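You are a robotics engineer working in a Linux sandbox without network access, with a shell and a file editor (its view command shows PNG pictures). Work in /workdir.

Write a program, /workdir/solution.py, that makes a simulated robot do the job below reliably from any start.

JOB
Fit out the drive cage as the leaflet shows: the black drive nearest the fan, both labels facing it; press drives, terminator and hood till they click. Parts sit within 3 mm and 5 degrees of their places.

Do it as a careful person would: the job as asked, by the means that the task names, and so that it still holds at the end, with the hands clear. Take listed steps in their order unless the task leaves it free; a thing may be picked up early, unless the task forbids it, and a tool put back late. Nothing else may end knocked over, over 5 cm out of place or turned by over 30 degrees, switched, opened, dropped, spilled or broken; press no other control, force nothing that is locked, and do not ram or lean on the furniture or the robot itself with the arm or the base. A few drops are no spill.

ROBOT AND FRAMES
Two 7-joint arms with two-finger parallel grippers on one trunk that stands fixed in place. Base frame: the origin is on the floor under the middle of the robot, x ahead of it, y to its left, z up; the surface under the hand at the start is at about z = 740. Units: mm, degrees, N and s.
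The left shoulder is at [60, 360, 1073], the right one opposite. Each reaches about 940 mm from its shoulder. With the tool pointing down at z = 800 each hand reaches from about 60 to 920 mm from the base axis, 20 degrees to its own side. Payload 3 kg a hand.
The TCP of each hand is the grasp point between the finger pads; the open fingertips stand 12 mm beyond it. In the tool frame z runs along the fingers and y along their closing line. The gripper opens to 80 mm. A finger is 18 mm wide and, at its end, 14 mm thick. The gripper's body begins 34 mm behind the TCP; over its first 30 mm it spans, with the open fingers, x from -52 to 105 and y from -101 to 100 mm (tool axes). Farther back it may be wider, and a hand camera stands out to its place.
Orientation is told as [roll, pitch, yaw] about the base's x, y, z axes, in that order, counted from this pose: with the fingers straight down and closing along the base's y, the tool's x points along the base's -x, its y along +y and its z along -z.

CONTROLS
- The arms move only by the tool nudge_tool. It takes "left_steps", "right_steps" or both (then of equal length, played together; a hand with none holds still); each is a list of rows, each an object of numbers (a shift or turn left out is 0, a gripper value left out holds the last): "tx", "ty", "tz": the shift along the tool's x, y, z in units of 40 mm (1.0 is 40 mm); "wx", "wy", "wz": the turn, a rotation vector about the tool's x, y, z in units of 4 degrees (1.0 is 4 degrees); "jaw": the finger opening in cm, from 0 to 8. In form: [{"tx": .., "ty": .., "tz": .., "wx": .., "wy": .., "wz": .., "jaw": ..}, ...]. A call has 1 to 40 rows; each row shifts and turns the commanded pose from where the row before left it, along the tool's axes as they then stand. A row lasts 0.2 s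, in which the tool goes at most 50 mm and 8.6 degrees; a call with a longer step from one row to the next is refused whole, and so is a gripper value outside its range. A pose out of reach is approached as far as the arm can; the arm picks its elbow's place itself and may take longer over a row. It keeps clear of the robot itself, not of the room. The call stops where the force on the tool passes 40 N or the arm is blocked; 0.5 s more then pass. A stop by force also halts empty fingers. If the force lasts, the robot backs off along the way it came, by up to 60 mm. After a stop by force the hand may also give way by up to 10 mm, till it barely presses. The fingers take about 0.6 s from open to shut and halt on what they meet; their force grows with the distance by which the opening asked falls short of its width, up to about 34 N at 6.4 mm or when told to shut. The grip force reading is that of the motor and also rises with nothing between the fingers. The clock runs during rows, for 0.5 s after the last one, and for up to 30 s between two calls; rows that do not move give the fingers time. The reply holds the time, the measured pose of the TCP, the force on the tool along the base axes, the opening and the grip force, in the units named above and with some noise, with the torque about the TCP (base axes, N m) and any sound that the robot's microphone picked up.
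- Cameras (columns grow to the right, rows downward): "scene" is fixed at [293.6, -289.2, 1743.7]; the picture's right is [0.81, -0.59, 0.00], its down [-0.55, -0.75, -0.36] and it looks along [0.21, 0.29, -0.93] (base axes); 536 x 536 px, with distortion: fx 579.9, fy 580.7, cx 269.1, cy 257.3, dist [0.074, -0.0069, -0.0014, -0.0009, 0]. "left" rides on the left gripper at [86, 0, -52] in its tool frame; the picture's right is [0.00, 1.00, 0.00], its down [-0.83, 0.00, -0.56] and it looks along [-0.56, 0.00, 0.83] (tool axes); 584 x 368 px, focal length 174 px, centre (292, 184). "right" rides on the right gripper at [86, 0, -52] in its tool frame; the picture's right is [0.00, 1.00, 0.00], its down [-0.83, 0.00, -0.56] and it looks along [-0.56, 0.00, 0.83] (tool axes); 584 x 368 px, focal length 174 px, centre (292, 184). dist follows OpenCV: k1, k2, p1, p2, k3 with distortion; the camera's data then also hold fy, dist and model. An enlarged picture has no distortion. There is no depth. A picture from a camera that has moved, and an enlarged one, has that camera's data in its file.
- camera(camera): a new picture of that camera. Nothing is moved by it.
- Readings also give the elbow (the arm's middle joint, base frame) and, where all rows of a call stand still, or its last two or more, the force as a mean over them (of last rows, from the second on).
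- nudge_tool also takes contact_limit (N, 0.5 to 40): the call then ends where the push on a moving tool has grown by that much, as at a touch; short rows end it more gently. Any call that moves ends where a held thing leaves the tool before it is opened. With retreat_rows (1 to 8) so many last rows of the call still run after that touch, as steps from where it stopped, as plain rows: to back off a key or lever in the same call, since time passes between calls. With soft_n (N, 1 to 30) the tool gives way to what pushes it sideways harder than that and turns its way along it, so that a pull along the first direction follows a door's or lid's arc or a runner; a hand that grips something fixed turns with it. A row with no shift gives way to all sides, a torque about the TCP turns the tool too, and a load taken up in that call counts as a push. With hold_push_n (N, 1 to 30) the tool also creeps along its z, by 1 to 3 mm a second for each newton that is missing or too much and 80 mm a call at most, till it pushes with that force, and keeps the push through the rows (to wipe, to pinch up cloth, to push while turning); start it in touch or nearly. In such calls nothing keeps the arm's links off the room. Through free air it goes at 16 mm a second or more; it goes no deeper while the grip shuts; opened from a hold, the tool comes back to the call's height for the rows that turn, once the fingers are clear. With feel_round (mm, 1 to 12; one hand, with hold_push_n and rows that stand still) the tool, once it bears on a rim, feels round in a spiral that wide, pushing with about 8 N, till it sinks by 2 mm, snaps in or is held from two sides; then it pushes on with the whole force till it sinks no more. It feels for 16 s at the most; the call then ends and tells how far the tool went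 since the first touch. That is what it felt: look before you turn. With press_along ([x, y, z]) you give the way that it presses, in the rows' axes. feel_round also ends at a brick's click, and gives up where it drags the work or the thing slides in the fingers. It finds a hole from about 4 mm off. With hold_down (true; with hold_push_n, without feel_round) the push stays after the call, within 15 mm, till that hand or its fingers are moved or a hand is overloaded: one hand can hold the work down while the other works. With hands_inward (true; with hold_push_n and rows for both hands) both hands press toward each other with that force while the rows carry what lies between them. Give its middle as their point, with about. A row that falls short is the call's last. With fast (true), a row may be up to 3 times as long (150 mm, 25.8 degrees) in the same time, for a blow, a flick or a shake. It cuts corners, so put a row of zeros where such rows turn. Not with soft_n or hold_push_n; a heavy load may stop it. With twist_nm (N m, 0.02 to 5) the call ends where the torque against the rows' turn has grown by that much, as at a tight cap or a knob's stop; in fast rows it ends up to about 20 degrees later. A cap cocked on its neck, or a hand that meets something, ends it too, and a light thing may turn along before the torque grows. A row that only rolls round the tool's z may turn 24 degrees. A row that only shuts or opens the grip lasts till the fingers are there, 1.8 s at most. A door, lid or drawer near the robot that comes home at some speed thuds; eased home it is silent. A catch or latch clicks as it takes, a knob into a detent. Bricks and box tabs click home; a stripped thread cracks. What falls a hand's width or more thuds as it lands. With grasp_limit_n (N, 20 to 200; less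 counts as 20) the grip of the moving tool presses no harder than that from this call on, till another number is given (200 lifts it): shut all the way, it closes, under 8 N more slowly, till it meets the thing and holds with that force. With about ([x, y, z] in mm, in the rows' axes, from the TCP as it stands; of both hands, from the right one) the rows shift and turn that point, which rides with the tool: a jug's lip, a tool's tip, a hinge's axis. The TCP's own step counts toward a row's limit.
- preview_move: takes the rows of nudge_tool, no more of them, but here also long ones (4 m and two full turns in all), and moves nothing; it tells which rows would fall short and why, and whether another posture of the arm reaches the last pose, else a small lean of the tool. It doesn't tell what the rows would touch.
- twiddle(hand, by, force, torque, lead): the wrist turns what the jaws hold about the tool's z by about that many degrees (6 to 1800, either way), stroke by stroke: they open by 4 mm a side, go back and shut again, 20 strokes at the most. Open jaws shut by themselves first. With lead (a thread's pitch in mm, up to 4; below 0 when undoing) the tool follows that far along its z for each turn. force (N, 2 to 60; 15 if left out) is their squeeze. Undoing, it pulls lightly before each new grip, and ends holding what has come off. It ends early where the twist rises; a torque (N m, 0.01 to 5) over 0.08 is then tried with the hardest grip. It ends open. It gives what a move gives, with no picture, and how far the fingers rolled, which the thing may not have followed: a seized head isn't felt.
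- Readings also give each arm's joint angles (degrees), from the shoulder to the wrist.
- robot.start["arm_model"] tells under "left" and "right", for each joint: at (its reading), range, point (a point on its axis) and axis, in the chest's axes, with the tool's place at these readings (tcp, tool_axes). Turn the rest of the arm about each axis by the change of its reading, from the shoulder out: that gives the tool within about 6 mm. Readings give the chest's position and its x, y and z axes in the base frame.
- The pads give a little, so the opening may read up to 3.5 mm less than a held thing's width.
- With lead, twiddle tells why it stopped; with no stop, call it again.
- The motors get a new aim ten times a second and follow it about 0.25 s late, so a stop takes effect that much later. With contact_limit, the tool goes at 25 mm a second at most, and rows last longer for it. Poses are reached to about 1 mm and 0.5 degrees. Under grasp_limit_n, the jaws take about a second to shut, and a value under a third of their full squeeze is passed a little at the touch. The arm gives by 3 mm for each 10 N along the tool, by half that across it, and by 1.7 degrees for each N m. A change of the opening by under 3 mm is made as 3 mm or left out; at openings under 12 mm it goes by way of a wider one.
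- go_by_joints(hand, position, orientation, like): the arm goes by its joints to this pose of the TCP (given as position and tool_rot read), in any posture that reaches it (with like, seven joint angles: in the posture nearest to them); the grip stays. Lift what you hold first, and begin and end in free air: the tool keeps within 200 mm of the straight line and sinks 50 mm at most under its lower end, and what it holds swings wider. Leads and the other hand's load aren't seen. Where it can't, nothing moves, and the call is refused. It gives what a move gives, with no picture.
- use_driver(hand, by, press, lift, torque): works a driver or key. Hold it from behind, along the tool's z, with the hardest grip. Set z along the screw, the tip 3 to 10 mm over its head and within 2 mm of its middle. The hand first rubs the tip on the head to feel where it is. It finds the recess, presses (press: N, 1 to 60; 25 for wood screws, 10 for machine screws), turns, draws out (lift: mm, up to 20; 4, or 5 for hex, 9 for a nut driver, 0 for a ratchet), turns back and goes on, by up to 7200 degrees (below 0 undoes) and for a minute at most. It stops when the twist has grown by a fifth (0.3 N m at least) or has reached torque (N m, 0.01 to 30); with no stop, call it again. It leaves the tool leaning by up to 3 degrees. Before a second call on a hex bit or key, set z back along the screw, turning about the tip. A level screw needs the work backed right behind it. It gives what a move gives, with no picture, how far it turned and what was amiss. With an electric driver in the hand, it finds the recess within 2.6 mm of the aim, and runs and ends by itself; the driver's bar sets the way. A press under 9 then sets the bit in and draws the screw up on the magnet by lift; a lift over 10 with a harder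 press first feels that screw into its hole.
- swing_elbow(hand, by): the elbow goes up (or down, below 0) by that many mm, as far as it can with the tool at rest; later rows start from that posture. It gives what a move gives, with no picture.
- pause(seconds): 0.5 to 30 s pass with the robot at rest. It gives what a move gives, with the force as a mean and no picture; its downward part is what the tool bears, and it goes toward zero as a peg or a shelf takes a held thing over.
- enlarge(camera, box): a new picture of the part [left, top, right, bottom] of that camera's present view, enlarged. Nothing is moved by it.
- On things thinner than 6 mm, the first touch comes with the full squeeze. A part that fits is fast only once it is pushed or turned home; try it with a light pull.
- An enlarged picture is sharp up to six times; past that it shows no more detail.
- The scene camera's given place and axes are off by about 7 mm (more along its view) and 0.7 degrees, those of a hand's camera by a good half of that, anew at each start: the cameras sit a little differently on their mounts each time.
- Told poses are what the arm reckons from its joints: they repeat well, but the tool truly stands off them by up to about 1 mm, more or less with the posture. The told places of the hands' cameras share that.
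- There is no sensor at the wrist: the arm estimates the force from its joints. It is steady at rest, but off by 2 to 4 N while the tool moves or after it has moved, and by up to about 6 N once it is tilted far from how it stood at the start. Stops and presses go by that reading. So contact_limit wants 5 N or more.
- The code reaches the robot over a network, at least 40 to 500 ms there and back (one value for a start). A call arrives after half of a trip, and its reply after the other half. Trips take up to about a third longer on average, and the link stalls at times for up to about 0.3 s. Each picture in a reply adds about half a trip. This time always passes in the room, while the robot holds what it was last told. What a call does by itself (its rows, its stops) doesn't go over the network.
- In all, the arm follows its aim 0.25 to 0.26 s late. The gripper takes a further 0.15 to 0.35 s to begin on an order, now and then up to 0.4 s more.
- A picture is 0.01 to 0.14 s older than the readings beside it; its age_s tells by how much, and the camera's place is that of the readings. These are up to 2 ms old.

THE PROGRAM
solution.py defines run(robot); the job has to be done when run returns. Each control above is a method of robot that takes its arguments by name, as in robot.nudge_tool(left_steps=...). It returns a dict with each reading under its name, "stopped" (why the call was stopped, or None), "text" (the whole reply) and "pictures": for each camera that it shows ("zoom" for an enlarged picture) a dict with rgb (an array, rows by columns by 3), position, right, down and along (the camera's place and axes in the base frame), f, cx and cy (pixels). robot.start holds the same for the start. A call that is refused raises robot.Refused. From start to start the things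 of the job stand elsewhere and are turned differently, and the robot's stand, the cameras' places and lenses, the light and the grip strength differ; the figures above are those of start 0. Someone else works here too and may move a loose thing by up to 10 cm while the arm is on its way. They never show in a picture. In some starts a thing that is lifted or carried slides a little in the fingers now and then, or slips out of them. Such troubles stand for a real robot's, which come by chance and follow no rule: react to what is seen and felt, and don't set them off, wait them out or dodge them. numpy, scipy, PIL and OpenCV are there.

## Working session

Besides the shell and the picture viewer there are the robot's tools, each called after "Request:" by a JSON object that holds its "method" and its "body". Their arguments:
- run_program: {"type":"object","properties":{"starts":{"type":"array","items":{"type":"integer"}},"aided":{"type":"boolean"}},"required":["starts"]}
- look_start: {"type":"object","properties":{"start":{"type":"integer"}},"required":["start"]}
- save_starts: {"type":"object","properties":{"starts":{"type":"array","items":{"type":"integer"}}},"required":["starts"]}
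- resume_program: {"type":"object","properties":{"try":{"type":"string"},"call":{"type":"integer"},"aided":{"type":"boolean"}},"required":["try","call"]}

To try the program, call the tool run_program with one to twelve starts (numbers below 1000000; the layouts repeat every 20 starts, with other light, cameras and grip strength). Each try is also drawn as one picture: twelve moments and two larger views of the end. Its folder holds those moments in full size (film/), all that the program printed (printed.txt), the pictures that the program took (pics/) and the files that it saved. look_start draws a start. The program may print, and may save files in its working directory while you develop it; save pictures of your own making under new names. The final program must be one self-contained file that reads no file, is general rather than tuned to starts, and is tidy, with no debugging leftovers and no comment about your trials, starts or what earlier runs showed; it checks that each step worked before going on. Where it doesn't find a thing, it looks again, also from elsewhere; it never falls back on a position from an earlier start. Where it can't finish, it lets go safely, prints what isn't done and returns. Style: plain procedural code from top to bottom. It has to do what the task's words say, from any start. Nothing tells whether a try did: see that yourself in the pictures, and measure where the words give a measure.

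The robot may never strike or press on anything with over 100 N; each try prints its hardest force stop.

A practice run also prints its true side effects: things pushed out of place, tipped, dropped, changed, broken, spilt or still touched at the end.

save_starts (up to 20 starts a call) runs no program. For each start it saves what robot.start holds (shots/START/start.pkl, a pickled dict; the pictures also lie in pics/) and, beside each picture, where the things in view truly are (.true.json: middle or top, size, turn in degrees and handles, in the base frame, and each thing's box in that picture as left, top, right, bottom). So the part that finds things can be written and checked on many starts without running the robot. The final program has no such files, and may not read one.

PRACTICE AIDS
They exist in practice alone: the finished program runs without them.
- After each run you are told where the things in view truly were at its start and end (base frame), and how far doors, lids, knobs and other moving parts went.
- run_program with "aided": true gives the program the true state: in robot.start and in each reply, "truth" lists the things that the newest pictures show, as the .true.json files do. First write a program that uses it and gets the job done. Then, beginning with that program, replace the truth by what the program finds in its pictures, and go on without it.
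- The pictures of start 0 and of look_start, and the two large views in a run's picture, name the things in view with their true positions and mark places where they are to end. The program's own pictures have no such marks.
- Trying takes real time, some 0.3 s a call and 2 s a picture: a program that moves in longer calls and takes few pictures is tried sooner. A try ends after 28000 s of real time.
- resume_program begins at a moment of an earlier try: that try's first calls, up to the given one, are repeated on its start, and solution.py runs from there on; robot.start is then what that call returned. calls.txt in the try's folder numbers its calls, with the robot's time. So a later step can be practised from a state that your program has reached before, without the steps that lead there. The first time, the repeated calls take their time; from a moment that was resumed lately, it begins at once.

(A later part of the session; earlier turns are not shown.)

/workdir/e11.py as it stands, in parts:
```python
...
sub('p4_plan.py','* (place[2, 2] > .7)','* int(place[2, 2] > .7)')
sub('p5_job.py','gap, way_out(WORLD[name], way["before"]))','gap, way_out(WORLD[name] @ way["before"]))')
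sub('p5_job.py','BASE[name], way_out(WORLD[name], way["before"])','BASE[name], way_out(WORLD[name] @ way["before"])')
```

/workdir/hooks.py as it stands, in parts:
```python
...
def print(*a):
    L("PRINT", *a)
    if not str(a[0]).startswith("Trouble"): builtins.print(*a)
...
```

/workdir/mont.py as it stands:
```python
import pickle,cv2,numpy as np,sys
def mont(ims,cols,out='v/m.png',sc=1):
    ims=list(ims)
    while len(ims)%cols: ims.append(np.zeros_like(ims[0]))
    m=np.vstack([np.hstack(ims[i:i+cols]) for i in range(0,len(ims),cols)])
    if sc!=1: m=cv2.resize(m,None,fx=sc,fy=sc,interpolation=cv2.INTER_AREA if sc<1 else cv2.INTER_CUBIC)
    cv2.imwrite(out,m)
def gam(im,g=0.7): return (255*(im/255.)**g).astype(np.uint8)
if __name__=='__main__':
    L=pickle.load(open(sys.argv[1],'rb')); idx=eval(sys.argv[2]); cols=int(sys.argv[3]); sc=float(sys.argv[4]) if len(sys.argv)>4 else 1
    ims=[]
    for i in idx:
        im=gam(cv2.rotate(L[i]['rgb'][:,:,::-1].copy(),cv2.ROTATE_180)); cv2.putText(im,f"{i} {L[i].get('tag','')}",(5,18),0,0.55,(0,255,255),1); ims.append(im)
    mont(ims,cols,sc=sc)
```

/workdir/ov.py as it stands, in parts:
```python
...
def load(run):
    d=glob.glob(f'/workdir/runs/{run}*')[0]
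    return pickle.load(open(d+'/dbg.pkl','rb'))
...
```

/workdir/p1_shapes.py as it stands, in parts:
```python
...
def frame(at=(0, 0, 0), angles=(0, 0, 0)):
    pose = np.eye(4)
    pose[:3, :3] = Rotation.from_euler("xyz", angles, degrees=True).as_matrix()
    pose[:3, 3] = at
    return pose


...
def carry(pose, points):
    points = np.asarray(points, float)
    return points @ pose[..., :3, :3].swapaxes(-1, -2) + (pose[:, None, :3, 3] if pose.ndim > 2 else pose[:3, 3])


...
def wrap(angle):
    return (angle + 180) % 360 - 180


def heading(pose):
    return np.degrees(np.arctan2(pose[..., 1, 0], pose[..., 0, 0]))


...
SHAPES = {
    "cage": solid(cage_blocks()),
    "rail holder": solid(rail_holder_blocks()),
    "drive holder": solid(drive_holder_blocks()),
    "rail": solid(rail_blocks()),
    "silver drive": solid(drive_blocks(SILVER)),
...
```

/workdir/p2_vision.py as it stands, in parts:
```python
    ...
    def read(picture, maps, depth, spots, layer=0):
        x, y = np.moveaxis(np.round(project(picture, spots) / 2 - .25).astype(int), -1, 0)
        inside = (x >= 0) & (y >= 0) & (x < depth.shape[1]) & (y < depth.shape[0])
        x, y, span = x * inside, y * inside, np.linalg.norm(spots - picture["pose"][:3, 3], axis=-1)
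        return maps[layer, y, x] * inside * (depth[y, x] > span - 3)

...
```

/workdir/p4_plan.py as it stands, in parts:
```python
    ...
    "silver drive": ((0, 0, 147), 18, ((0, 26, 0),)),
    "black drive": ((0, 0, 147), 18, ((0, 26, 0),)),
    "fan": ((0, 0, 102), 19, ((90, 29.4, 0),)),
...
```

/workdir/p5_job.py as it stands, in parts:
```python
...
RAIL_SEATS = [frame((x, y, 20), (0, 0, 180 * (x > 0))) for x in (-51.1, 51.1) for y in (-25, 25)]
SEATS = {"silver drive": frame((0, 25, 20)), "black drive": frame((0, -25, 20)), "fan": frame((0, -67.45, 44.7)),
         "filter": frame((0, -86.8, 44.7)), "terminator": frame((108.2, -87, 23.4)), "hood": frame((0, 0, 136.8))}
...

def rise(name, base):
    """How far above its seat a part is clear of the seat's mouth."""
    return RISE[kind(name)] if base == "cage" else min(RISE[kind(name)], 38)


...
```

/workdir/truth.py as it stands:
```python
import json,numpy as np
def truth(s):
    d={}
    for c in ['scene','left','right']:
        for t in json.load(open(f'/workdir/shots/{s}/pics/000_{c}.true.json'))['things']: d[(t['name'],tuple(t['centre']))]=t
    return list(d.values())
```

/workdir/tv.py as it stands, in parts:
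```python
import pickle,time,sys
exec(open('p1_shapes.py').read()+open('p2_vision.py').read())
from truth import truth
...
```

Request:
{"method": "run_program", "body": {"starts": [287,288,289,290,291,292,293,294,295,296,297,298], "aided": false}}

```text
start 287: the program ran to its end; ended at 658 s after 378 calls; force stops 0; side effects: none; picture: runs/063_start287/film.png
truly, at the start (base frame, mm): drive cage middle [580.0, -42.0, 812.0], turned -99.0 degrees; guide rail middle [608.0, 318.0, 823.0], turned 90.0 degrees; guide rail middle [608.0, 266.0, 823.0], turned 90.0 degrees; guide rail middle [608.0, 214.0, 823.0], turned -90.0 degrees; guide rail middle [608.0, 162.0, 823.0], turned -90.0 degrees; fan cassette middle [481.0, 262.0, 801.0], turned 102.0 degrees; dust filter middle [520.0, 188.0, 801.0], turned -90.0 degrees; silver disk drive middle [664.0, -272.0, 828.0], turned -85.0 degrees; black disk drive middle [604.0, -277.0, 828.0], turned -85.0 degrees; terminator middle [549.0, -384.0, 771.0], turned -85.0 degrees; cage hood middle [458.0, -262.0, 775.0], turned 175.0 degrees; drive holder middle [582.0, -309.0, 765.0], turned -85.0 degrees; rail holder middle [570.0, 240.0, 762.0], turned -90.0 degrees; drive cage leaflet middle [920.0, -82.0, 873.0], turned -93.0 degrees
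truly, at the end (base frame, mm): drive cage middle [580.0, -42.0, 812.0], turned -99.0 degrees; guide rail middle [598.0, 33.0, 833.0], turned 81.0 degrees; guide rail middle [648.0, 25.0, 833.0], turned 81.0 degrees; guide rail middle [632.0, -77.0, 833.0], turned -99.0 degrees; guide rail middle [583.0, -69.0, 833.0], turned -99.0 degrees; fan cassette middle [549.0, -12.0, 836.0], turned 81.0 degrees; dust filter middle [529.0, -9.0, 836.0], turned -99.0 degrees; silver disk drive middle [640.0, -26.0, 830.0], turned -99.0 degrees; black disk drive middle [591.0, -18.0, 830.0], turned -99.0 degrees; terminator middle [513.0, -116.0, 775.0], turned -99.0 degrees; cage hood middle [615.0, -22.0, 904.0], turned 81.0 degrees; drive holder middle [582.0, -309.0, 765.0], turned -85.0 degrees
The cage is fitted out.

start 288: the program ran to its end; ended at 728 s after 378 calls; force stops 1, the hardest at 40 N; side effects: none; picture: runs/063_start288/film.png
truly, at the start (base frame, mm): drive cage middle [652.0, -72.0, 812.0], turned -78.0 degrees; guide rail middle [652.0, 268.0, 823.0], turned 81.0 degrees; guide rail middle [643.0, 217.0, 823.0], turned 81.0 degrees; guide rail middle [635.0, 166.0, 823.0], turned -99.0 degrees; guide rail middle [627.0, 114.0, 823.0], turned -99.0 degrees; fan cassette middle [561.0, 257.0, 801.0], turned -99.0 degrees; dust filter middle [544.0, 154.0, 801.0], turned -99.0 degrees; silver disk drive middle [685.0, -308.0, 828.0], turned -90.0 degrees; black disk drive middle [625.0, -308.0, 828.0], turned -90.0 degrees; terminator middle [562.0, -411.0, 771.0], turned -90.0 degrees; cage hood middle [515.0, -303.0, 777.0], turned 111.0 degrees; drive holder middle [601.0, -339.0, 765.0], turned -90.0 degrees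; rail holder middle [602.0, 197.0, 762.0], turned -99.0 degrees; drive cage leaflet middle [975.0, -101.0, 873.0], turned -88.0 degrees
truly, at the end (base frame, mm): drive cage middle [652.0, -72.0, 812.0], turned -78.0 degrees; guide rail middle [643.0, 5.0, 833.0], turned 102.0 degrees; guide rail middle [693.0, 15.0, 833.0], turned 102.0 degrees; guide rail middle [665.0, -96.0, 833.0], turned -78.0 degrees; guide rail middle [713.0, -85.0, 833.0], turned -78.0 degrees; fan cassette middle [612.0, -54.0, 836.0], turned -78.0 degrees; dust filter middle [593.0, -59.0, 836.0], turned -78.0 degrees; silver disk drive middle [703.0, -36.0, 830.0], turned -78.0 degrees; black disk drive middle [654.0, -46.0, 830.0], turned -78.0 degrees; terminator middle [615.0, -164.0, 775.0], turned -78.0 degrees; cage hood middle [678.0, -41.0, 904.0], turned 102.0 degrees; drive holder middle [601.0, -339.0, 765.0], turned -90.0 degrees
Trouble: the silver drive slipped out of the fingers.
The cage is fitted out.

start 289: the program ran to its end; ended at 727 s after 363 calls; force stops 0; side effects: none; picture: runs/063_start289/film.png
truly, at the start (base frame, mm): drive cage middle [619.0, 10.0, 812.0], turned 158.0 degrees; guide rail middle [586.0, 368.0, 823.0], turned 95.0 degrees; guide rail middle [591.0, 316.0, 823.0], turned 95.0 degrees; guide rail middle [596.0, 264.0, 823.0], turned -85.0 degrees; guide rail middle [601.0, 212.0, 823.0], turned -85.0 degrees; fan cassette middle [501.0, 334.0, 801.0], turned -85.0 degrees; dust filter middle [511.0, 230.0, 801.0], turned -85.0 degrees; silver disk drive middle [650.0, -221.0, 828.0], turned -86.0 degrees; black disk drive middle [590.0, -226.0, 828.0], turned -86.0 degrees; terminator middle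 [534.0, -332.0, 771.0], turned -86.0 degrees; cage hood middle [500.0, -246.0, 777.0], turned 95.0 degrees; rail holder middle [556.0, 287.0, 762.0], turned -85.0 degrees; drive holder middle [568.0, -257.0, 765.0], turned -86.0 degrees
truly, at the end (base frame, mm): drive cage middle [619.0, 10.0, 812.0], turned 158.0 degrees; guide rail middle [669.0, -71.0, 833.0], turned -22.0 degrees; guide rail middle [687.0, -24.0, 833.0], turned -22.0 degrees; guide rail middle [592.0, 14.0, 833.0], turned 158.0 degrees; guide rail middle [573.0, -33.0, 833.0], turned 159.0 degrees; fan cassette middle [655.0, 34.0, 836.0], turned 158.0 degrees; dust filter middle [663.0, 52.0, 836.0], turned 158.0 degrees; silver disk drive middle [621.0, -52.0, 830.0], turned 158.0 degrees; black disk drive middle [639.0, -6.0, 830.0], turned 158.0 degrees; terminator middle [562.0, 92.0, 775.0], turned 158.0 degrees; cage hood middle [630.0, -29.0, 904.0], turned -22.0 degrees; drive holder middle [568.0, -257.0, 765.0], turned -86.0 degrees
Trouble: the hood is not where it was.
The cage is fitted out.

start 290: the program ran to its end; ended at 683 s after 366 calls; force stops 0; side effects: none; picture: runs/063_start290/film.png
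truly, at the start (base frame, mm): drive cage middle [621.0, 80.0, 812.0], turned -101.0 degrees; guide rail middle [630.0, 420.0, 823.0], turned 97.0 degrees; guide rail middle [636.0, 369.0, 823.0], turned 97.0 degrees; guide rail middle [642.0, 317.0, 823.0], turned -83.0 degrees; guide rail middle [648.0, 265.0, 823.0], turned -83.0 degrees; fan cassette middle [545.0, 384.0, 801.0], turned -83.0 degrees; dust filter middle [557.0, 281.0, 801.0], turned -83.0 degrees; silver disk drive middle [718.0, -146.0, 828.0], turned -85.0 degrees; black disk drive middle [658.0, -151.0, 828.0], turned -85.0 degrees; terminator middle [603.0, -258.0, 771.0], turned -85.0 degrees; cage hood middle [528.0, -116.0, 775.0], turned -176.0 degrees; drive holder middle [636.0, -183.0, 765.0], turned -85.0 degrees; rail holder middle [601.0, 338.0, 762.0], turned -83.0 degrees; drive cage leaflet middle [957.0, 28.0, 873.0], turned -88.0 degrees
truly, at the end (base frame, mm): drive cage middle [621.0, 80.0, 812.0], turned -101.0 degrees; guide rail middle [642.0, 154.0, 833.0], turned 79.0 degrees; guide rail middle [691.0, 144.0, 833.0], turned 79.0 degrees; guide rail middle [623.0, 53.0, 833.0], turned -101.0 degrees; guide rail middle [672.0, 43.0, 833.0], turned -101.0 degrees; fan cassette middle [591.0, 111.0, 836.0], turned -101.0 degrees; dust filter middle [572.0, 114.0, 836.0], turned -101.0 degrees; silver disk drive middle [682.0, 94.0, 830.0], turned -101.0 degrees; black disk drive middle [632.0, 103.0, 830.0], turned -101.0 degrees; terminator middle [552.0, 8.0, 775.0], turned -101.0 degrees; cage hood middle [657.0, 98.0, 904.0], turned 79.0 degrees; drive holder middle [636.0, -183.0, 765.0], turned -85.0 degrees
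The cage is fitted out.

start 291: the program ran to its end; ended at 614 s after 337 calls; force stops 0; side effects: none; picture: runs/063_start291/film.png
truly, at the start (base frame, mm): drive cage middle [682.0, -85.0, 812.0], turned 8.0 degrees; guide rail middle [653.0, 220.0, 823.0], turned 86.0 degrees; guide rail middle [649.0, 168.0, 823.0], turned 86.0 degrees; guide rail middle [646.0, 116.0, 823.0], turned -94.0 degrees; guide rail middle [642.0, 64.0, 823.0], turned -94.0 degrees; fan cassette middle [563.0, 200.0, 801.0], turned -94.0 degrees; dust filter middle [556.0, 96.0, 801.0], turned -94.0 degrees; silver disk drive middle [685.0, -320.0, 828.0], turned -93.0 degrees; black disk drive middle [625.0, -317.0, 828.0], turned -93.0 degrees; terminator middle [556.0, -416.0, 771.0], turned -93.0 degrees; cage hood middle [535.0, -313.0, 777.0], turned -93.0 degrees; rail holder middle [609.0, 145.0, 762.0], turned -94.0 degrees; drive holder middle [599.0, -346.0, 765.0], turned -93.0 degrees
truly, at the end (base frame, mm): drive cage middle [682.0, -85.0, 812.0], turned 8.0 degrees; guide rail middle [700.0, -25.0, 833.0], turned 8.0 degrees; guide rail middle [598.0, -39.0, 833.0], turned -172.0 degrees; guide rail middle [605.0, -88.0, 833.0], turned -172.0 degrees; guide rail middle [707.0, -75.0, 833.0], turned 8.0 degrees; fan cassette middle [661.0, -124.0, 836.0], turned 7.0 degrees; dust filter middle [664.0, -143.0, 836.0], turned 7.0 degrees; silver disk drive middle [649.0, -32.0, 830.0], turned 8.0 degrees; black disk drive middle [656.0, -81.0, 830.0], turned 8.0 degrees; terminator middle [771.0, -129.0, 775.0], turned 7.0 degrees; cage hood middle [653.0, -57.0, 904.0], turned 7.0 degrees; drive holder middle [600.0, -346.0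, 765.0], turned -93.0 degrees
The cage is fitted out.

start 292: the program ran to its end; ended at 727 s after 389 calls; force stops 0; side effects: none; picture: runs/063_start292/film.png
truly, at the start (base frame, mm): drive cage middle [712.0, -90.0, 812.0], turned 119.0 degrees; guide rail middle [718.0, 266.0, 823.0], turned 88.0 degrees; guide rail middle [716.0, 214.0, 823.0], turned 88.0 degrees; guide rail middle [714.0, 162.0, 823.0], turned -92.0 degrees; guide rail middle [712.0, 110.0, 823.0], turned -92.0 degrees; fan cassette middle [629.0, 243.0, 801.0], turned -92.0 degrees; dust filter middle [625.0, 139.0, 801.0], turned -92.0 degrees; silver disk drive middle [743.0, -316.0, 828.0], turned -87.0 degrees; black disk drive middle [683.0, -318.0, 828.0], turned -87.0 degrees; terminator middle [624.0, -423.0, 771.0], turned -87.0 degrees; cage hood middle [559.0, -319.0, 777.0], turned 161.0 degrees; rail holder middle [677.0, 189.0, 762.0], turned -92.0 degrees; drive holder middle [660.0, -350.0, 765.0], turned -87.0 degrees
truly, at the end (base frame, mm): drive cage middle [712.0, -90.0, 812.0], turned 119.0 degrees; guide rail middle [693.0, -71.0, 833.0], turned 119.0 degrees; guide rail middle [649.0, -95.0, 833.0], turned 119.0 degrees; guide rail middle [743.0, -161.0, 833.0], turned -61.0 degrees; guide rail middle [699.0, -185.0, 833.0], turned -61.0 degrees; fan cassette middle [755.0, -95.0, 836.0], turned 119.0 degrees; dust filter middle [772.0, -86.0, 836.0], turned 119.0 degrees; silver disk drive middle [674.0, -140.0, 830.0], turned 119.0 degrees; black disk drive middle [718.0, -116.0, 830.0], turned 119.0 degrees; terminator middle [719.0, 9.0, 775.0], turned 119.0 degrees; cage hood middle [696.0, -128.0, 904.0], turned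 -61.0 degrees
The cage is fitted out.

start 293: the program ran to its end; ended at 738 s after 401 calls; force stops 0; side effects: none; picture: runs/063_start293/film.png
truly, at the start (base frame, mm): drive cage middle [585.0, 55.0, 812.0], turned 94.0 degrees; guide rail middle [587.0, 417.0, 823.0], turned 78.0 degrees; guide rail middle [577.0, 366.0, 823.0], turned 78.0 degrees; guide rail middle [566.0, 315.0, 823.0], turned -102.0 degrees; guide rail middle [555.0, 264.0, 823.0], turned -102.0 degrees; fan cassette middle [496.0, 409.0, 801.0], turned -102.0 degrees; dust filter middle [475.0, 307.0, 801.0], turned -102.0 degrees; silver disk drive middle [653.0, -173.0, 828.0], turned -85.0 degrees; black disk drive middle [593.0, -179.0, 828.0], turned -85.0 degrees; terminator middle [539.0, -287.0, 771.0], turned -85.0 degrees; cage hood middle [446.0, -193.0, 777.0], turned -118.0 degrees; drive holder middle [572.0, -211.0, 765.0], turned -85.0 degrees; rail holder middle [534.0, 348.0, 762.0], turned -102.0 degrees
truly, at the end (base frame, mm): drive cage middle [585.0, 55.0, 812.0], turned 94.0 degrees; guide rail middle [584.0, -22.0, 833.0], turned -86.0 degrees; guide rail middle [534.0, -26.0, 833.0], turned -86.0 degrees; guide rail middle [576.0, 80.0, 833.0], turned 94.0 degrees; guide rail middle [527.0, 77.0, 833.0], turned 94.0 degrees; fan cassette middle [622.0, 32.0, 836.0], turned 94.0 degrees; dust filter middle [642.0, 34.0, 836.0], turned 94.0 degrees; silver disk drive middle [530.0, 26.0, 830.0], turned 94.0 degrees; black disk drive middle [580.0, 29.0, 830.0], turned 94.0 degrees; terminator middle [634.0, 142.0, 775.0], turned 94.0 degrees; cage hood middle [555.0, 28.0, 904.0], turned -86.0 degrees; drive holder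 middle [572.0, -211.0, 765.0], turned -85.0 degrees
The cage is fitted out.

start 294: the program ran to its end; ended at 706 s after 381 calls; force stops 0; side effects: none; picture: runs/063_start294/film.png
truly, at the start (base frame, mm): drive cage middle [579.0, -59.0, 812.0], turned 164.0 degrees; guide rail middle [587.0, 270.0, 823.0], turned 88.0 degrees; guide rail middle [586.0, 218.0, 823.0], turned 88.0 degrees; guide rail middle [584.0, 166.0, 823.0], turned -92.0 degrees; guide rail middle [583.0, 114.0, 823.0], turned -92.0 degrees; fan cassette middle [499.0, 246.0, 801.0], turned -92.0 degrees; dust filter middle [496.0, 142.0, 801.0], turned -92.0 degrees; silver disk drive middle [650.0, -324.0, 828.0], turned -88.0 degrees; black disk drive middle [591.0, -326.0, 828.0], turned -88.0 degrees; terminator middle [530.0, -430.0, 771.0], turned -88.0 degrees; cage hood middle [445.0, -301.0, 774.0], turned 53.0 degrees; rail holder middle [547.0, 193.0, 762.0], turned -92.0 degrees; drive holder middle [568.0, -357.0, 765.0], turned -88.0 degrees
truly, at the end (base frame, mm): drive cage middle [579.0, -59.0, 812.0], turned 164.0 degrees; guide rail middle [552.0, -59.0, 833.0], turned 164.0 degrees; guide rail middle [537.0, -107.0, 833.0], turned 164.0 degrees; guide rail middle [636.0, -136.0, 833.0], turned -16.0 degrees; guide rail middle [650.0, -87.0, 833.0], turned -16.0 degrees; fan cassette middle [613.0, -32.0, 836.0], turned 164.0 degrees; dust filter middle [618.0, -13.0, 836.0], turned 164.0 degrees; silver disk drive middle [587.0, -121.0, 830.0], turned 164.0 degrees; black disk drive middle [601.0, -73.0, 830.0], turned 164.0 degrees; terminator middle [514.0, 16.0, 774.0], turned 164.0 degrees; cage hood middle [594.0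, -97.0, 904.0], turned 164.0 degrees; drive holder middle [568.0, -357.0, 765.0], turned -88.0 degrees
The cage is fitted out.

start 295: the program ran to its end; ended at 666 s after 356 calls; force stops 0; side effects: none; picture: runs/063_start295/film.png
truly, at the start (base frame, mm): drive cage middle [590.0, 28.0, 812.0], turned -19.0 degrees; guide rail middle [617.0, 359.0, 823.0], turned 70.0 degrees; guide rail middle [599.0, 311.0, 823.0], turned 70.0 degrees; guide rail middle [581.0, 262.0, 823.0], turned -110.0 degrees; guide rail middle [563.0, 213.0, 823.0], turned -110.0 degrees; fan cassette middle [563.0, 369.0, 801.0], turned 78.0 degrees; dust filter middle [490.0, 268.0, 801.0], turned -110.0 degrees; silver disk drive middle [660.0, -206.0, 828.0], turned -83.0 degrees; black disk drive middle [600.0, -213.0, 828.0], turned -83.0 degrees; terminator middle [548.0, -321.0, 771.0], turned -83.0 degrees; cage hood middle [511.0, -223.0, 777.0], turned -83.0 degrees; rail holder middle [555.0, 299.0, 762.0], turned -110.0 degrees; drive holder middle [580.0, -245.0, 765.0], turned -83.0 degrees; drive cage leaflet middle [903.0, -37.0, 873.0], turned -80.0 degrees
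truly, at the end (base frame, mm): drive cage middle [590.0, 28.0, 812.0], turned -19.0 degrees; guide rail middle [617.0, 26.0, 833.0], turned -19.0 degrees; guide rail middle [634.0, 74.0, 833.0], turned -19.0 degrees; guide rail middle [520.0, 60.0, 833.0], turned 161.0 degrees; guide rail middle [536.0, 108.0, 833.0], turned 161.0 degrees; fan cassette middle [555.0, 3.0, 836.0], turned 161.0 degrees; dust filter middle [548.0, -15.0, 836.0], turned -19.0 degrees; silver disk drive middle [585.0, 90.0, 830.0], turned -19.0 degrees; black disk drive middle [568.0, 43.0, 830.0], turned -19.0 degrees; terminator middle [650.0, -51.0, 774.0], turned -20.0 degrees; cage hood middle [577.0, 67.0, 904.0], turned -19.0 degrees; drive holder middle [580.0, -245.0, 765.0], turned -83.0 degrees
The cage is fitted out.

start 296: the program ran to its end; ended at 686 s after 349 calls; force stops 0; side effects: none; picture: runs/063_start296/film.png
truly, at the start (base frame, mm): drive cage middle [559.0, -38.0, 812.0], turned 122.0 degrees; guide rail middle [557.0, 310.0, 823.0], turned 87.0 degrees; guide rail middle [555.0, 258.0, 823.0], turned 87.0 degrees; guide rail middle [553.0, 206.0, 823.0], turned -93.0 degrees; guide rail middle [550.0, 154.0, 823.0], turned -93.0 degrees; fan cassette middle [468.0, 288.0, 801.0], turned -93.0 degrees; dust filter middle [463.0, 184.0, 801.0], turned -93.0 degrees; silver disk drive middle [605.0, -269.0, 828.0], turned -85.0 degrees; black disk drive middle [545.0, -274.0, 828.0], turned -85.0 degrees; terminator middle [491.0, -382.0, 771.0], turned -85.0 degrees; cage hood middle [455.0, -283.0, 777.0], turned -85.0 degrees; rail holder middle [516.0, 234.0, 762.0], turned -93.0 degrees; drive holder middle [524.0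, -306.0, 765.0], turned -85.0 degrees; drive cage leaflet middle [874.0, -47.0, 873.0], turned -91.0 degrees
truly, at the end (base frame, mm): drive cage middle [559.0, -38.0, 812.0], turned 122.0 degrees; guide rail middle [594.0, -107.0, 833.0], turned -58.0 degrees; guide rail middle [552.0, -133.0, 833.0], turned -58.0 degrees; guide rail middle [539.0, -19.0, 833.0], turned 122.0 degrees; guide rail middle [497.0, -46.0, 833.0], turned 122.0 degrees; fan cassette middle [603.0, -40.0, 836.0], turned 122.0 degrees; dust filter middle [619.0, -30.0, 836.0], turned 122.0 degrees; silver disk drive middle [524.0, -90.0, 830.0], turned 122.0 degrees; black disk drive middle [567.0, -63.0, 830.0], turned 122.0 degrees; terminator middle [561.0, 61.0, 775.0], turned 122.0 degrees; cage hood middle [546.0, -77.0, 904.0], turned -58.0 degrees; drive holder middle [523.0, -306.0, 765.0], turned -85.0 degrees
The cage is fitted out.

start 297: the program ran to its end; ended at 752 s after 355 calls; force stops 0; side effects: none; picture: runs/063_start297/film.png
truly, at the start (base frame, mm): drive cage middle [541.0, -72.0, 812.0], turned -98.0 degrees; guide rail middle [540.0, 270.0, 823.0], turned 88.0 degrees; guide rail middle [538.0, 218.0, 823.0], turned 88.0 degrees; guide rail middle [536.0, 166.0, 823.0], turned -92.0 degrees; guide rail middle [534.0, 114.0, 823.0], turned -92.0 degrees; fan cassette middle [451.0, 247.0, 801.0], turned -92.0 degrees; dust filter middle [447.0, 143.0, 801.0], turned -92.0 degrees; silver disk drive middle [618.0, -339.0, 828.0], turned -93.0 degrees; black disk drive middle [558.0, -335.0, 828.0], turned -93.0 degrees; terminator middle [489.0, -434.0, 771.0], turned -93.0 degrees; cage hood middle [436.0, -280.0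, 775.0], turned 179.0 degrees; drive holder middle [532.0, -364.0, 765.0], turned -93.0 degrees; rail holder middle [499.0, 193.0, 762.0], turned -92.0 degrees; drive cage leaflet middle [851.0, -72.0, 873.0], turned -81.0 degrees
truly, at the end (base frame, mm): drive cage middle [541.0, -72.0, 812.0], turned -98.0 degrees; guide rail middle [559.0, 2.0, 833.0], turned 82.0 degrees; guide rail middle [608.0, -5.0, 833.0], turned 82.0 degrees; guide rail middle [544.0, -99.0, 833.0], turned -98.0 degrees; guide rail middle [594.0, -107.0, 833.0], turned -98.0 degrees; fan cassette middle [509.0, -42.0, 836.0], turned -98.0 degrees; dust filter middle [490.0, -39.0, 836.0], turned -98.0 degrees; silver disk drive middle [601.0, -56.0, 830.0], turned -98.0 degrees; black disk drive middle [551.0, -49.0, 830.0], turned -98.0 degrees; terminator middle [475.0, -147.0, 775.0], turned -98.0 degrees; cage hood middle [576.0, -52.0, 904.0], turned -98.0 degrees; drive holder middle [533.0, -364.0, 765.0], turned -93.0 degrees
The cage is fitted out.

start 298: the program ran to its end; ended at 671 s after 370 calls; force stops 0; side effects: none; picture: runs/063_start298/film.png
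truly, at the start (base frame, mm): drive cage middle [612.0, -25.0, 812.0], turned 156.0 degrees; guide rail middle [584.0, 311.0, 823.0], turned 81.0 degrees; guide rail middle [576.0, 260.0, 823.0], turned 81.0 degrees; guide rail middle [568.0, 209.0, 823.0], turned -99.0 degrees; guide rail middle [560.0, 157.0, 823.0], turned -99.0 degrees; fan cassette middle [493.0, 299.0, 801.0], turned -99.0 degrees; dust filter middle [477.0, 197.0, 801.0], turned -99.0 degrees; silver disk drive middle [664.0, -271.0, 828.0], turned -91.0 degrees; black disk drive middle [604.0, -270.0, 828.0], turned -91.0 degrees; terminator middle [538.0, -371.0, 771.0], turned -91.0 degrees; cage hood middle [446.0, -278.0, 776.0], turned -97.0 degrees; drive holder middle [580.0, -300.0, 765.0], turned -91.0 degrees; rail holder middle [535.0, 240.0, 762.0], turned -99.0 degrees; drive cage leaflet middle [900.0, -118.0, 873.0], turned -98.0 degrees
truly, at the end (base frame, mm): drive cage middle [612.0, -24.0, 812.0], turned 156.0 degrees; guide rail middle [679.0, -63.0, 833.0], turned -24.0 degrees; guide rail middle [564.0, -65.0, 833.0], turned 156.0 degrees; guide rail middle [585.0, -20.0, 833.0], turned 156.0 degrees; guide rail middle [658.0, -108.0, 833.0], turned -25.0 degrees; fan cassette middle [650.0, -2.0, 836.0], turned 156.0 degrees; dust filter middle [658.0, 15.0, 836.0], turned 156.0 degrees; silver disk drive middle [611.0, -87.0, 830.0], turned 156.0 degrees; black disk drive middle [632.0, -41.0, 830.0], turned 155.0 degrees; terminator middle [559.0, 60.0, 775.0], turned 156.0 degrees; cage hood middle [621.0, -64.0, 904.0], turned 156.0 degrees; drive holder middle [578.0, -300.0, 765.0], turned -91.0 degrees
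The cage is fitted out.
```

```bash
cd /workdir && cat > end063.txt <<'E'
287 580 -42 812 -99|598 33 833 81|648 25 833 81|632 -77 833 -99|583 -69 833 -99|549 -12 836 81|529 -9 836 -99|640 -26 830 -99|591 -18 830 -99|513 -116 775 -99|615 -22 904 81
288 652 -72 812 -78|643 5 833 102|693 15 833 102|665 -96 833 -78|713 -85 833 -78|612 -54 836 -78|593 -59 836 -78|703 -36 830 -78|654 -46 830 -78|615 -164 775 -78|678 -41 904 102
289 619 10 812 158|669 -71 833 -22|687 -24 833 -22|592 14 833 158|573 -33 833 159|655 34 836 158|663 52 836 158|621 -52 830 158|639 -6 830 158|562 92 775 158|630 -29 904 -22
290 621 80 812 -101|642 154 833 79|691 144 833 79|623 53 833 -101|672 43 833 -101|591 111 836 -101|572 114 836 -101|682 94 830 -101|632 103 830 -101|552 8 775 -101|657 98 904 79
291 682 -85 812 8|700 -25 833 8|598 -39 833 -172|605 -88 833 -172|707 -75 833 8|661 -124 836 7|664 -143 836 7|649 -32 830 8|656 -81 830 8|771 -129 775 7|653 -57 904 7
292 712 -90 812 119|693 -71 833 119|649 -95 833 119|743 -161 833 -61|699 -185 833 -61|755 -95 836 119|772 -86 836 119|674 -140 830 119|718 -116 830 119|719 9 775 119|696 -128 904 -61
293 585 55 812 94|584 -22 833 -86|534 -26 833 -86|576 80 833 94|527 77 833 94|622 32 836 94|642 34 836 94|530 26 830 94|580 29 830 94|634 142 775 94|555 28 904 -86
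294 579 -59 812 164|552 -59 833 164|537 -107 833 164|636 -136 833 -16|650 -87 833 -16|613 -32 836 164|618 -13 836 164|587 -121 830 164|601 -73 830 164|514 16 774 164|594 -97 904 164
295 590 28 812 -19|617 26 833 -19|634 74 833 -19|520 60 833 161|536 108 833 161|555 3 836 161|548 -15 836 -19|585 90 830 -19|568 43 830 -19|650 -51 774 -20|577 67 904 -19
296 559 -38 812 122|594 -107 833 -58|552 -133 833 -58|539 -19 833 122|497 -46 833 122|603 -40 836 122|619 -30 836 122|524 -90 830 122|567 -63 830 122|561 61 775 122|546 -77 904 -58
297 541 -72 812 -98|559 2 833 82|608 -5 833 82|544 -99 833 -98|594 -107 833 -98|509 -42 836 -98|490 -39 836 -98|601 -56 830 -98|551 -49 830 -98|475 -147 775 -98|576 -52 904 -98
298 612 -24 812 156|679 -63 833 -24|564 -65 833 156|585 -20 833 156|658 -108 833 -25|650 -2 836 156|658 15 836 156|611 -87 830 156|632 -41 830 155|559 60 775 156|621 -64 904 156
E
cat > meas.py <<'E'
import sys,numpy as np
exec(open('p1_shapes.py').read()+open('p2_vision.py').read())
src=open('p5_job.py').read(); exec(src[:src.index('def rise')])
def mid(n): s=SHAPES[n]; return (s['low']+s['high'])/2
for l in open(sys.argv[1]):
    s,rest=l.split(' ',1); R=[np.array(p.split(),float) for p in rest.split('|')]
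    cage=frame(R[0][:3],(0,0,R[0][3]))@frame(-mid('cage')); out=[]
    for n,r in zip(['rail']*4+['fan','filter','silver drive','black drive','terminator','hood'],R[1:]):
        seats=RAIL_SEATS if n=='rail' else [SEATS[n]]
        d,seat=min(((np.linalg.norm(carry(cage@p,mid(n))-r[:3]),i) for i,p in enumerate(seats)))
        a=wrap(r[3]+(180 if n=='rail' else 0)-heading(cage@seats[seat]))
        out.append(f"{n[:4]} {d:.1f}/{a:.0f}")
    print(s,' '.join(out))
E
python3 meas.py end063.txt; grep -n -i -B1 -A6 '"fan"' p1_shapes.py | cut -c1-160 | head -80; grep -n -i "fan" p2_vision.py p4_plan.py | cut -c1-200
```

```text
287 rail 1.3/0 rail 0.9/0 rail 0.6/0 rail 0.5/0 fan 1.0/-180 filt 1.1/0 silv 0.5/0 blac 0.6/0 term 0.6/0 hood 1.0/-180
288 rail 1.2/0 rail 1.4/0 rail 0.9/0 rail 0.8/0 fan 1.4/0 filt 0.8/0 silv 0.7/0 blac 0.6/0 term 1.0/0 hood 0.9/-180
289 rail 1.0/0 rail 1.1/0 rail 0.9/0 rail 0.6/1 fan 1.2/0 filt 1.0/0 silv 0.5/0 blac 0.7/0 term 0.5/0 hood 0.9/-180
290 rail 0.9/0 rail 0.7/0 rail 0.5/0 rail 0.7/0 fan 1.0/0 filt 1.2/0 silv 0.6/0 blac 0.8/0 term 1.2/0 hood 1.0/-180
291 rail 0.5/0 rail 0.9/0 rail 1.0/0 rail 0.7/0 fan 1.6/-1 filt 1.2/-1 silv 0.5/0 blac 0.8/0 term 1.5/-1 hood 0.9/-1
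292 rail 0.7/0 rail 0.7/0 rail 1.2/0 rail 0.9/0 fan 1.1/0 filt 1.0/0 silv 0.7/0 blac 0.9/0 term 0.9/0 hood 1.1/-180
293 rail 1.0/0 rail 1.3/0 rail 0.7/0 rail 0.8/0 fan 1.1/0 filt 1.0/0 silv 0.5/0 blac 0.8/0 term 0.2/0 hood 0.9/-180
294 rail 0.6/0 rail 1.3/0 rail 1.4/0 rail 0.6/0 fan 1.0/0 filt 0.8/0 silv 0.6/0 blac 0.6/0 term 1.4/0 hood 0.9/0
295 rail 0.5/0 rail 1.1/0 rail 0.8/0 rail 1.5/0 fan 1.1/-180 filt 1.1/0 silv 0.5/0 blac 0.8/0 term 1.4/-1 hood 1.1/0
296 rail 1.1/0 rail 1.1/0 rail 0.8/0 rail 0.5/0 fan 1.3/0 filt 0.8/0 silv 0.8/0 blac 0.8/0 term 0.9/0 hood 1.5/-180
297 rail 0.8/0 rail 0.6/0 rail 0.6/0 rail 1.3/0 fan 1.1/0 filt 1.0/0 silv 0.9/0 blac 1.0/0 term 0.3/0 hood 0.9/0
298 rail 1.7/0 rail 1.2/0 rail 0.6/0 rail 1.1/-1 fan 1.3/0 filt 1.5/0 silv 1.1/0 blac 0.6/-1 term 0.7/0 hood 1.3/0
211-    "black drive": solid(drive_blocks(BLACK)),
212:    "fan": solid(slab((80.4, 25.2), (0, 79.3), BLACK) + slab((29.8, 10.9), (79.3, 101.5), BLACK)),
213-    "filter": solid(filter_blocks()),
214-    "terminator": solid(slab((15, 47.1), (0, 30.6), TEAL) + slab((5.7, 39.7), (-6.2, 0), SILVER)),
215-    "hood": solid(walls((124, 106.8), (118, 100.8), (0, 32), NAVY) + slab((124, 106.8), (32, 34.3), NAVY)
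216-                  + slab((58.2, 11.8), (34.3, 53.6), BLACK)),
217-}
218-
--
222-                       for i, x in enumerate((-78.3, -26.1, 26.1, 78.3))},
223:                    "fan": frame((-52.2, -50.2, 9.6)), "filter": frame((52.2, -50.2, 9.6))},
224-    "drive holder": {"silver drive": frame((-30.1, 84.3, 17.6)), "black drive": frame((-30.1, 24.1, 17.6)),
225-                     "terminator": frame((72.2, -40.1, 19.4)), "hood": frame((-30, -65, 9.4))},
226-}
227-
228-
229-def joined(pieces):
p4_plan.py:305:    "fan": ((0, 0, 102), 19, ((90, 29.4, 0),)),
p4_plan.py:310:LEDGES = {"fan": [frame((55, y, 9.6)) for y in (-13, -75)],  # where the rail holder can keep a part for the other hand
```

Request:
{"method": "look_start", "body": {"start": 7}}

```text
time: 0.0
left_position: [508.3, 226.9, 1105.5]
left_tool_rot: [0.0, 0.1, 0.0]
left_force: [0.0, 0.0, 0.0]
left_moment: [0.0, 0.0, 0.0]
left_width: 80.0
left_gripper_force: 0.1
left_joint angles: [7.9, -15.3, 8.0, 130.1, 2.4, 65.2, 14.7]
left_elbow: [54.2, 348.9, 1398.9]
right_position: [613.8, -269.6, 1034.2]
right_tool_rot: [0.0, -0.1, 0.0]
right_force: [0.0, 0.0, 0.0]
right_moment: [0.0, 0.0, 0.0]
right_width: 80.0
right_gripper_force: 0.0
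right_joint angles: [5.5, 4.4, 3.8, 118.8, -0.4, 56.8, 9.5]
right_elbow: [165.0, -344.1, 1382.2]
chest position: [0.1, -0.1, 1072.8]
chest axes: [[1.0, 0.0, 0.0], [0.0, 1.0, 0.0], [0.0, 0.0, 1.0]]
pictures: runs/064_start7/pics/000_scene.png, runs/064_start7/pics/000_right.png, runs/064_start7/pics/000_left.png
```

View /workdir/runs/064_start7/pics/000_left.png

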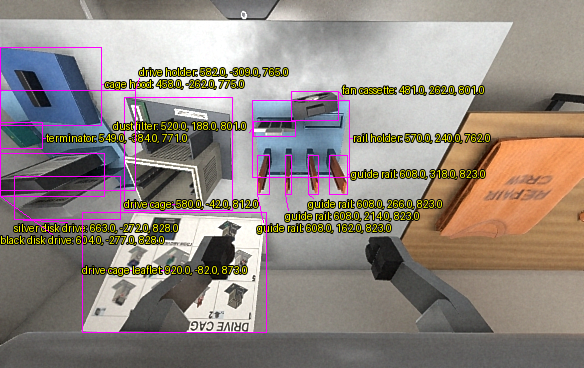

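View /workdir/runs/064_start7/pics/000_scene.png

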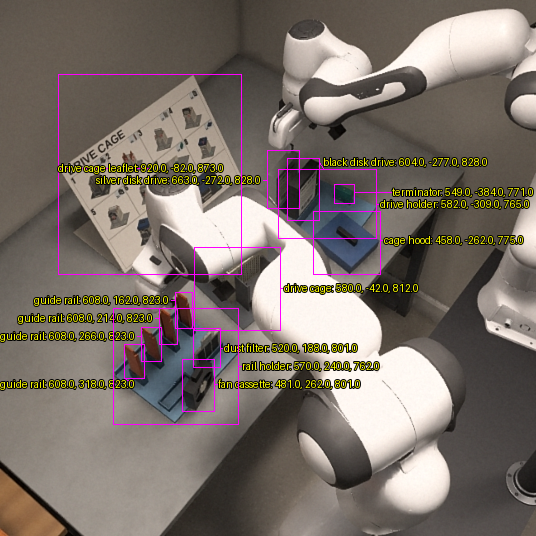

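```bash
cd /workdir && python3 - <<'E'
import json
from truth import truth
for s in range(20):
    T={t['name']:t for t in truth(s)}
    f=T.get('fan cassette');h=T.get('rail holder');d=T.get('dust filter')
    print(s, f and (f['centre'],f['yaw']), h and h['yaw'], d and (d['centre'],d['yaw']))
print(json.dumps([t for t in truth(7) if t['name'] in('fan cassette','cage hood','drive cage','dust filter')])[:3000])
print(json.load(open('shots/7/pics/000_scene.true.json')).keys())
E
ls v | wc -l; ls -t v | grep -i -E "leaf|fan" | head
```

```text
0 ([507.0, 240.0, 801.0], -89.0) -89.0 ([509.0, 136.0, 801.0], -89.0)
1 ([623.0, 251.0, 801.0], -97.0) -97.0 ([611.0, 148.0, 801.0], -97.0)
2 ([620.0, 192.0, 801.0], -90.0) -90.0 ([620.0, 88.0, 801.0], -90.0)
3 ([620.0, 342.0, 801.0], -90.0) None ([620.0, 238.0, 801.0], -90.0)
4 ([504.0, 194.0, 801.0], -91.0) -91.0 ([502.0, 90.0, 801.0], -91.0)
5 ([664.0, 196.0, 801.0], -92.0) -92.0 ([660.0, 92.0, 801.0], -92.0)
6 ([503.0, 306.0, 801.0], -100.0) -100.0 ([484.0, 204.0, 801.0], -100.0)
7 ([481.0, 262.0, 801.0], 102.0) -90.0 ([520.0, 188.0, 801.0], -90.0)
8 ([561.0, 257.0, 801.0], -99.0) None ([544.0, 154.0, 801.0], -99.0)
9 ([501.0, 334.0, 801.0], -85.0) -85.0 ([511.0, 230.0, 801.0], -85.0)
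10 ([545.0, 384.0, 801.0], -83.0) -83.0 ([557.0, 281.0, 801.0], -83.0)
11 ([563.0, 200.0, 801.0], -94.0) -94.0 ([556.0, 96.0, 801.0], -94.0)
12 ([629.0, 243.0, 801.0], -92.0) None ([625.0, 139.0, 801.0], -92.0)
13 ([496.0, 409.0, 801.0], -102.0) -102.0 ([474.0, 308.0, 801.0], -102.0)
14 ([499.0, 246.0, 801.0], -92.0) -92.0 ([496.0, 142.0, 801.0], -92.0)
15 ([563.0, 369.0, 801.0], 78.0) -110.0 ([490.0, 268.0, 801.0], -110.0)
16 ([468.0, 288.0, 801.0], -93.0) -93.0 ([463.0, 184.0, 801.0], -93.0)
17 ([451.0, 247.0, 801.0], -92.0) -92.0 ([447.0, 143.0, 801.0], -92.0)
18 ([493.0, 300.0, 801.0], -99.0) -99.0 ([477.0, 197.0, 801.0], -99.0)
19 ([602.0, 262.0, 801.0], -103.0) -103.0 ([579.0, 160.0, 801.0], -103.0)
[{"name": "drive cage", "centre": [580.0, -42.0, 812.0], "size": [220.0, 178.0, 145.0], "yaw": -99.0, "tilt": 0, "foot_top_z": [740.0, 885.0], "box": [344, 19, 578, 188]}, {"name": "fan cassette", "centre": [481.0, 262.0, 801.0], "size": [80.0, 25.0, 102.0], "yaw": 102.0, "tilt": 0, "foot_top_z": [750.0, 852.0]}, {"name": "dust filter", "centre": [520.0, 188.0, 801.0], "size": [80.0, 6.0, 102.0], "yaw": -90.0, "tilt": 0, "foot_top_z": [750.0, 852.0], "box": [577, 53, 584, 59]}, {"name": "cage hood", "centre": [458.0, -262.0, 775.0], "size": [124.0, 107.0, 54.0], "yaw": 175.0, "tilt": 6, "foot_top_z": [740.0, 810.0], "box": [253, 0, 341, 63]}]
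dict_keys(['time_s', 'things'])
9
```

```bash
cd /workdir && cat > fanv.py <<'E'
import json,glob,sys,numpy as np,cv2
from mont import mont,gam
def crops(run,c,yaw,last=999,first=0):
    out=[]
    n=np.array([-np.sin(np.radians(yaw)),np.cos(np.radians(yaw)),0]); t=np.array([n[1],-n[0],0])
    for f in sorted(glob.glob(f'runs/{run}/pics/*.png')):
        k=int(f.split('/')[-1][:3])
        if not first<=k<=last or 'scene' in f: continue
        j=json.load(open(f[:-4]+'.json'))
        P=np.array(j['position']);R=np.array([j['right'],j['down'],j['along']])
        v=P-c; side=np.sign(v@n); facing=abs(v@n)/np.linalg.norm(v)
        corners=np.array([c+side*12.5*n+a*55*t*(-side)+np.array([0,0,b*60]) for a,b in((-1,1),(1,1),(1,-1),(-1,-1))])
        q=(corners-P)@R.T
        if (q[:,2]<20).any(): continue
        px=q[:,:2]/q[:,2:]*j['f']+(j['cx'],j['cy'])
        im=cv2.imread(f);h,w=im.shape[:2]
        if (px<0).any() or (px>(w,h)).any(): continue
        area=cv2.contourArea(px.astype(np.float32))
        H=cv2.getPerspectiveTransform(px.astype(np.float32),np.float32([(0,0),(220,0),(220,240),(0,240)]))
        o=gam(cv2.warpPerspective(im,H,(220,240),flags=cv2.INTER_CUBIC),.5);cv2.putText(o,f'{run[-3:]}:{k} {"+y" if side>0 else "-y"}',(2,14),0,.5,(0,255,255),1)
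        out.append((area,side,o))
    return out
ims=[]
for run,c,yaw in (('063_start287',(481,262,801),102),('063_start295',(563,369,801),78),('063_start297',(451,247,801),-92),('063_start292',(629,243,801),-92)):
    o=crops(run,np.array(c,float),yaw,290)
    for side in (1,-1):
        b=sorted([x for x in o if x[1]==side],key=lambda x:-x[0])[:3]
        print(run,side,[int(x[0]) for x in b]); ims+=[x[2] for x in b]+[np.zeros((240,220,3),np.uint8)]*(3-len(b))
mont(ims,6,'v/fan.png')
E
python3 fanv.py
```

```text
063_start287 1 [28175, 13076, 5319]
063_start287 -1 [1655, 742, 439]
063_start295 1 [9699, 8963, 8283]
063_start295 -1 [17142, 2838, 2731]
063_start297 1 [4496, 4292, 1163]
063_start297 -1 [30334, 4703, 3953]
063_start292 1 [113]
063_start292 -1 [7484, 6598, 5587]
```

View /workdir/v/fan.png

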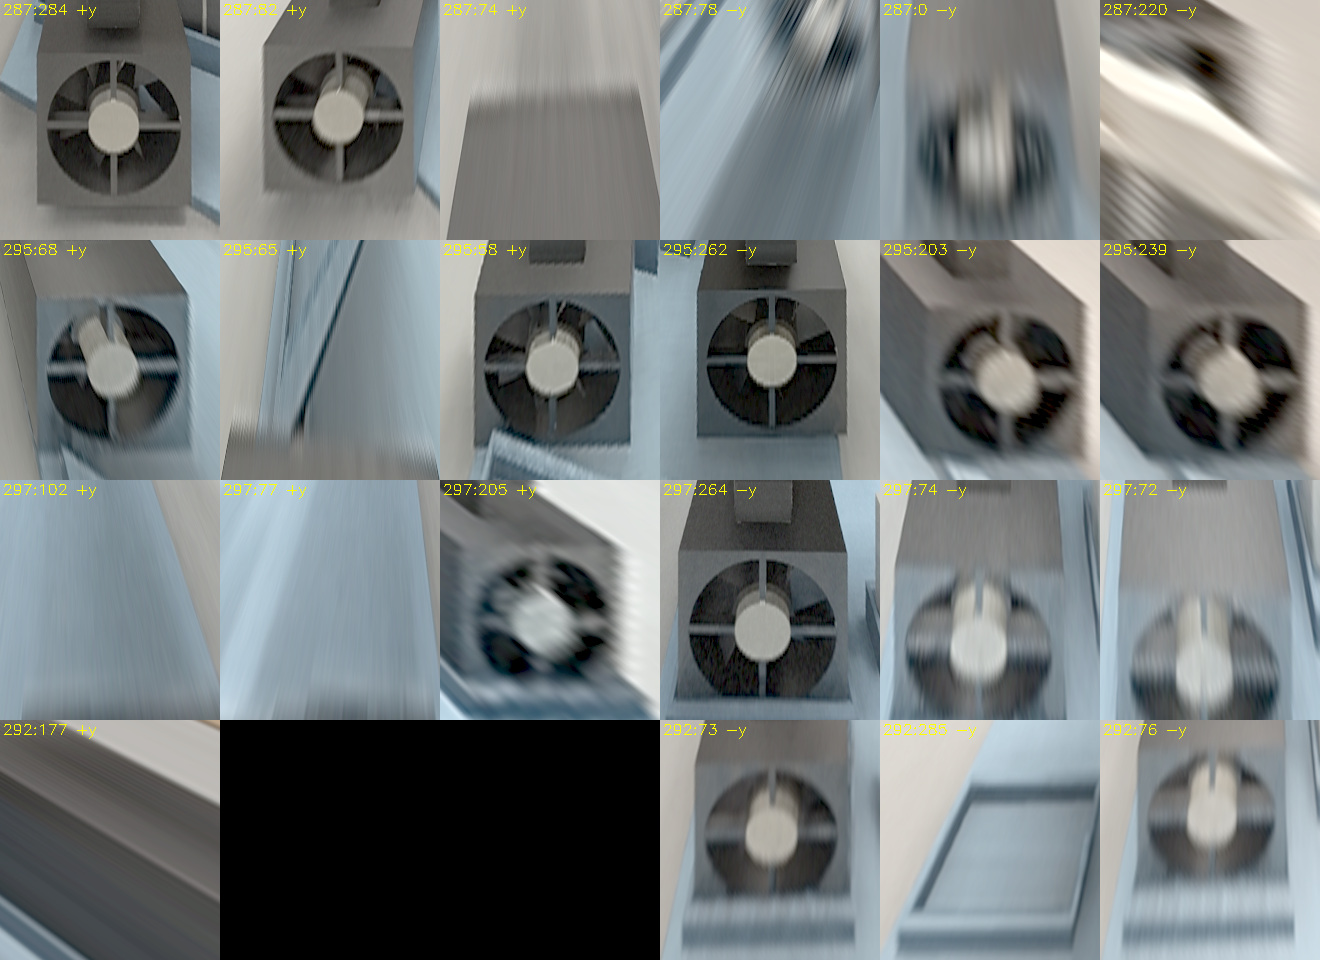

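```bash
cd /workdir && ls runs | head -8; for d in runs/00[1-4]_*; do echo $d $(ls $d/pics | grep -c zoom.png) ; done; python3 - <<'E'
import glob,cv2,numpy as np
best=[]
for f in glob.glob('runs/00[1-6]_*/pics/*zoom.png'):
    im=cv2.imread(f); g=im.mean(2); best.append(((g>185).mean()*min(cv2.Laplacian(g,cv2.CV_64F).std(),12),f,im.shape))
best.sort(reverse=True)
for b in best[:10]: print(b)
E
```

```text
002_start0
003_start0
004_start1
005_start17
006_start17
007_start10
007_start12
007_start14
runs/002_start0 5
runs/003_start0 12
runs/004_start1 36
(np.float64(8.44777397260274), 'runs/003_start0/pics/003_zoom.png', (368, 584, 3))
(np.float64(8.276354973198332), 'runs/003_start0/pics/007_zoom.png', (368, 584, 3))
(np.float64(7.954790798094104), 'runs/003_start0/pics/012_zoom.png', (368, 584, 3))
(np.float64(7.691464413341274), 'runs/003_start0/pics/004_zoom.png', (368, 584, 3))
(np.float64(7.577222304943419), 'runs/003_start0/pics/005_zoom.png', (368, 584, 3))
(np.float64(7.455888921977367), 'runs/003_start0/pics/008_zoom.png', (368, 584, 3))
(np.float64(7.3075305241215), 'runs/003_start0/pics/013_zoom.png', (368, 584, 3))
(np.float64(7.050122840976773), 'runs/003_start0/pics/011_zoom.png', (368, 584, 3))
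(np.float64(6.896124925550923), 'runs/003_start0/pics/009_zoom.png', (368, 584, 3))
(np.float64(6.701812835020846), 'runs/003_start0/pics/010_zoom.png', (368, 584, 3))
```

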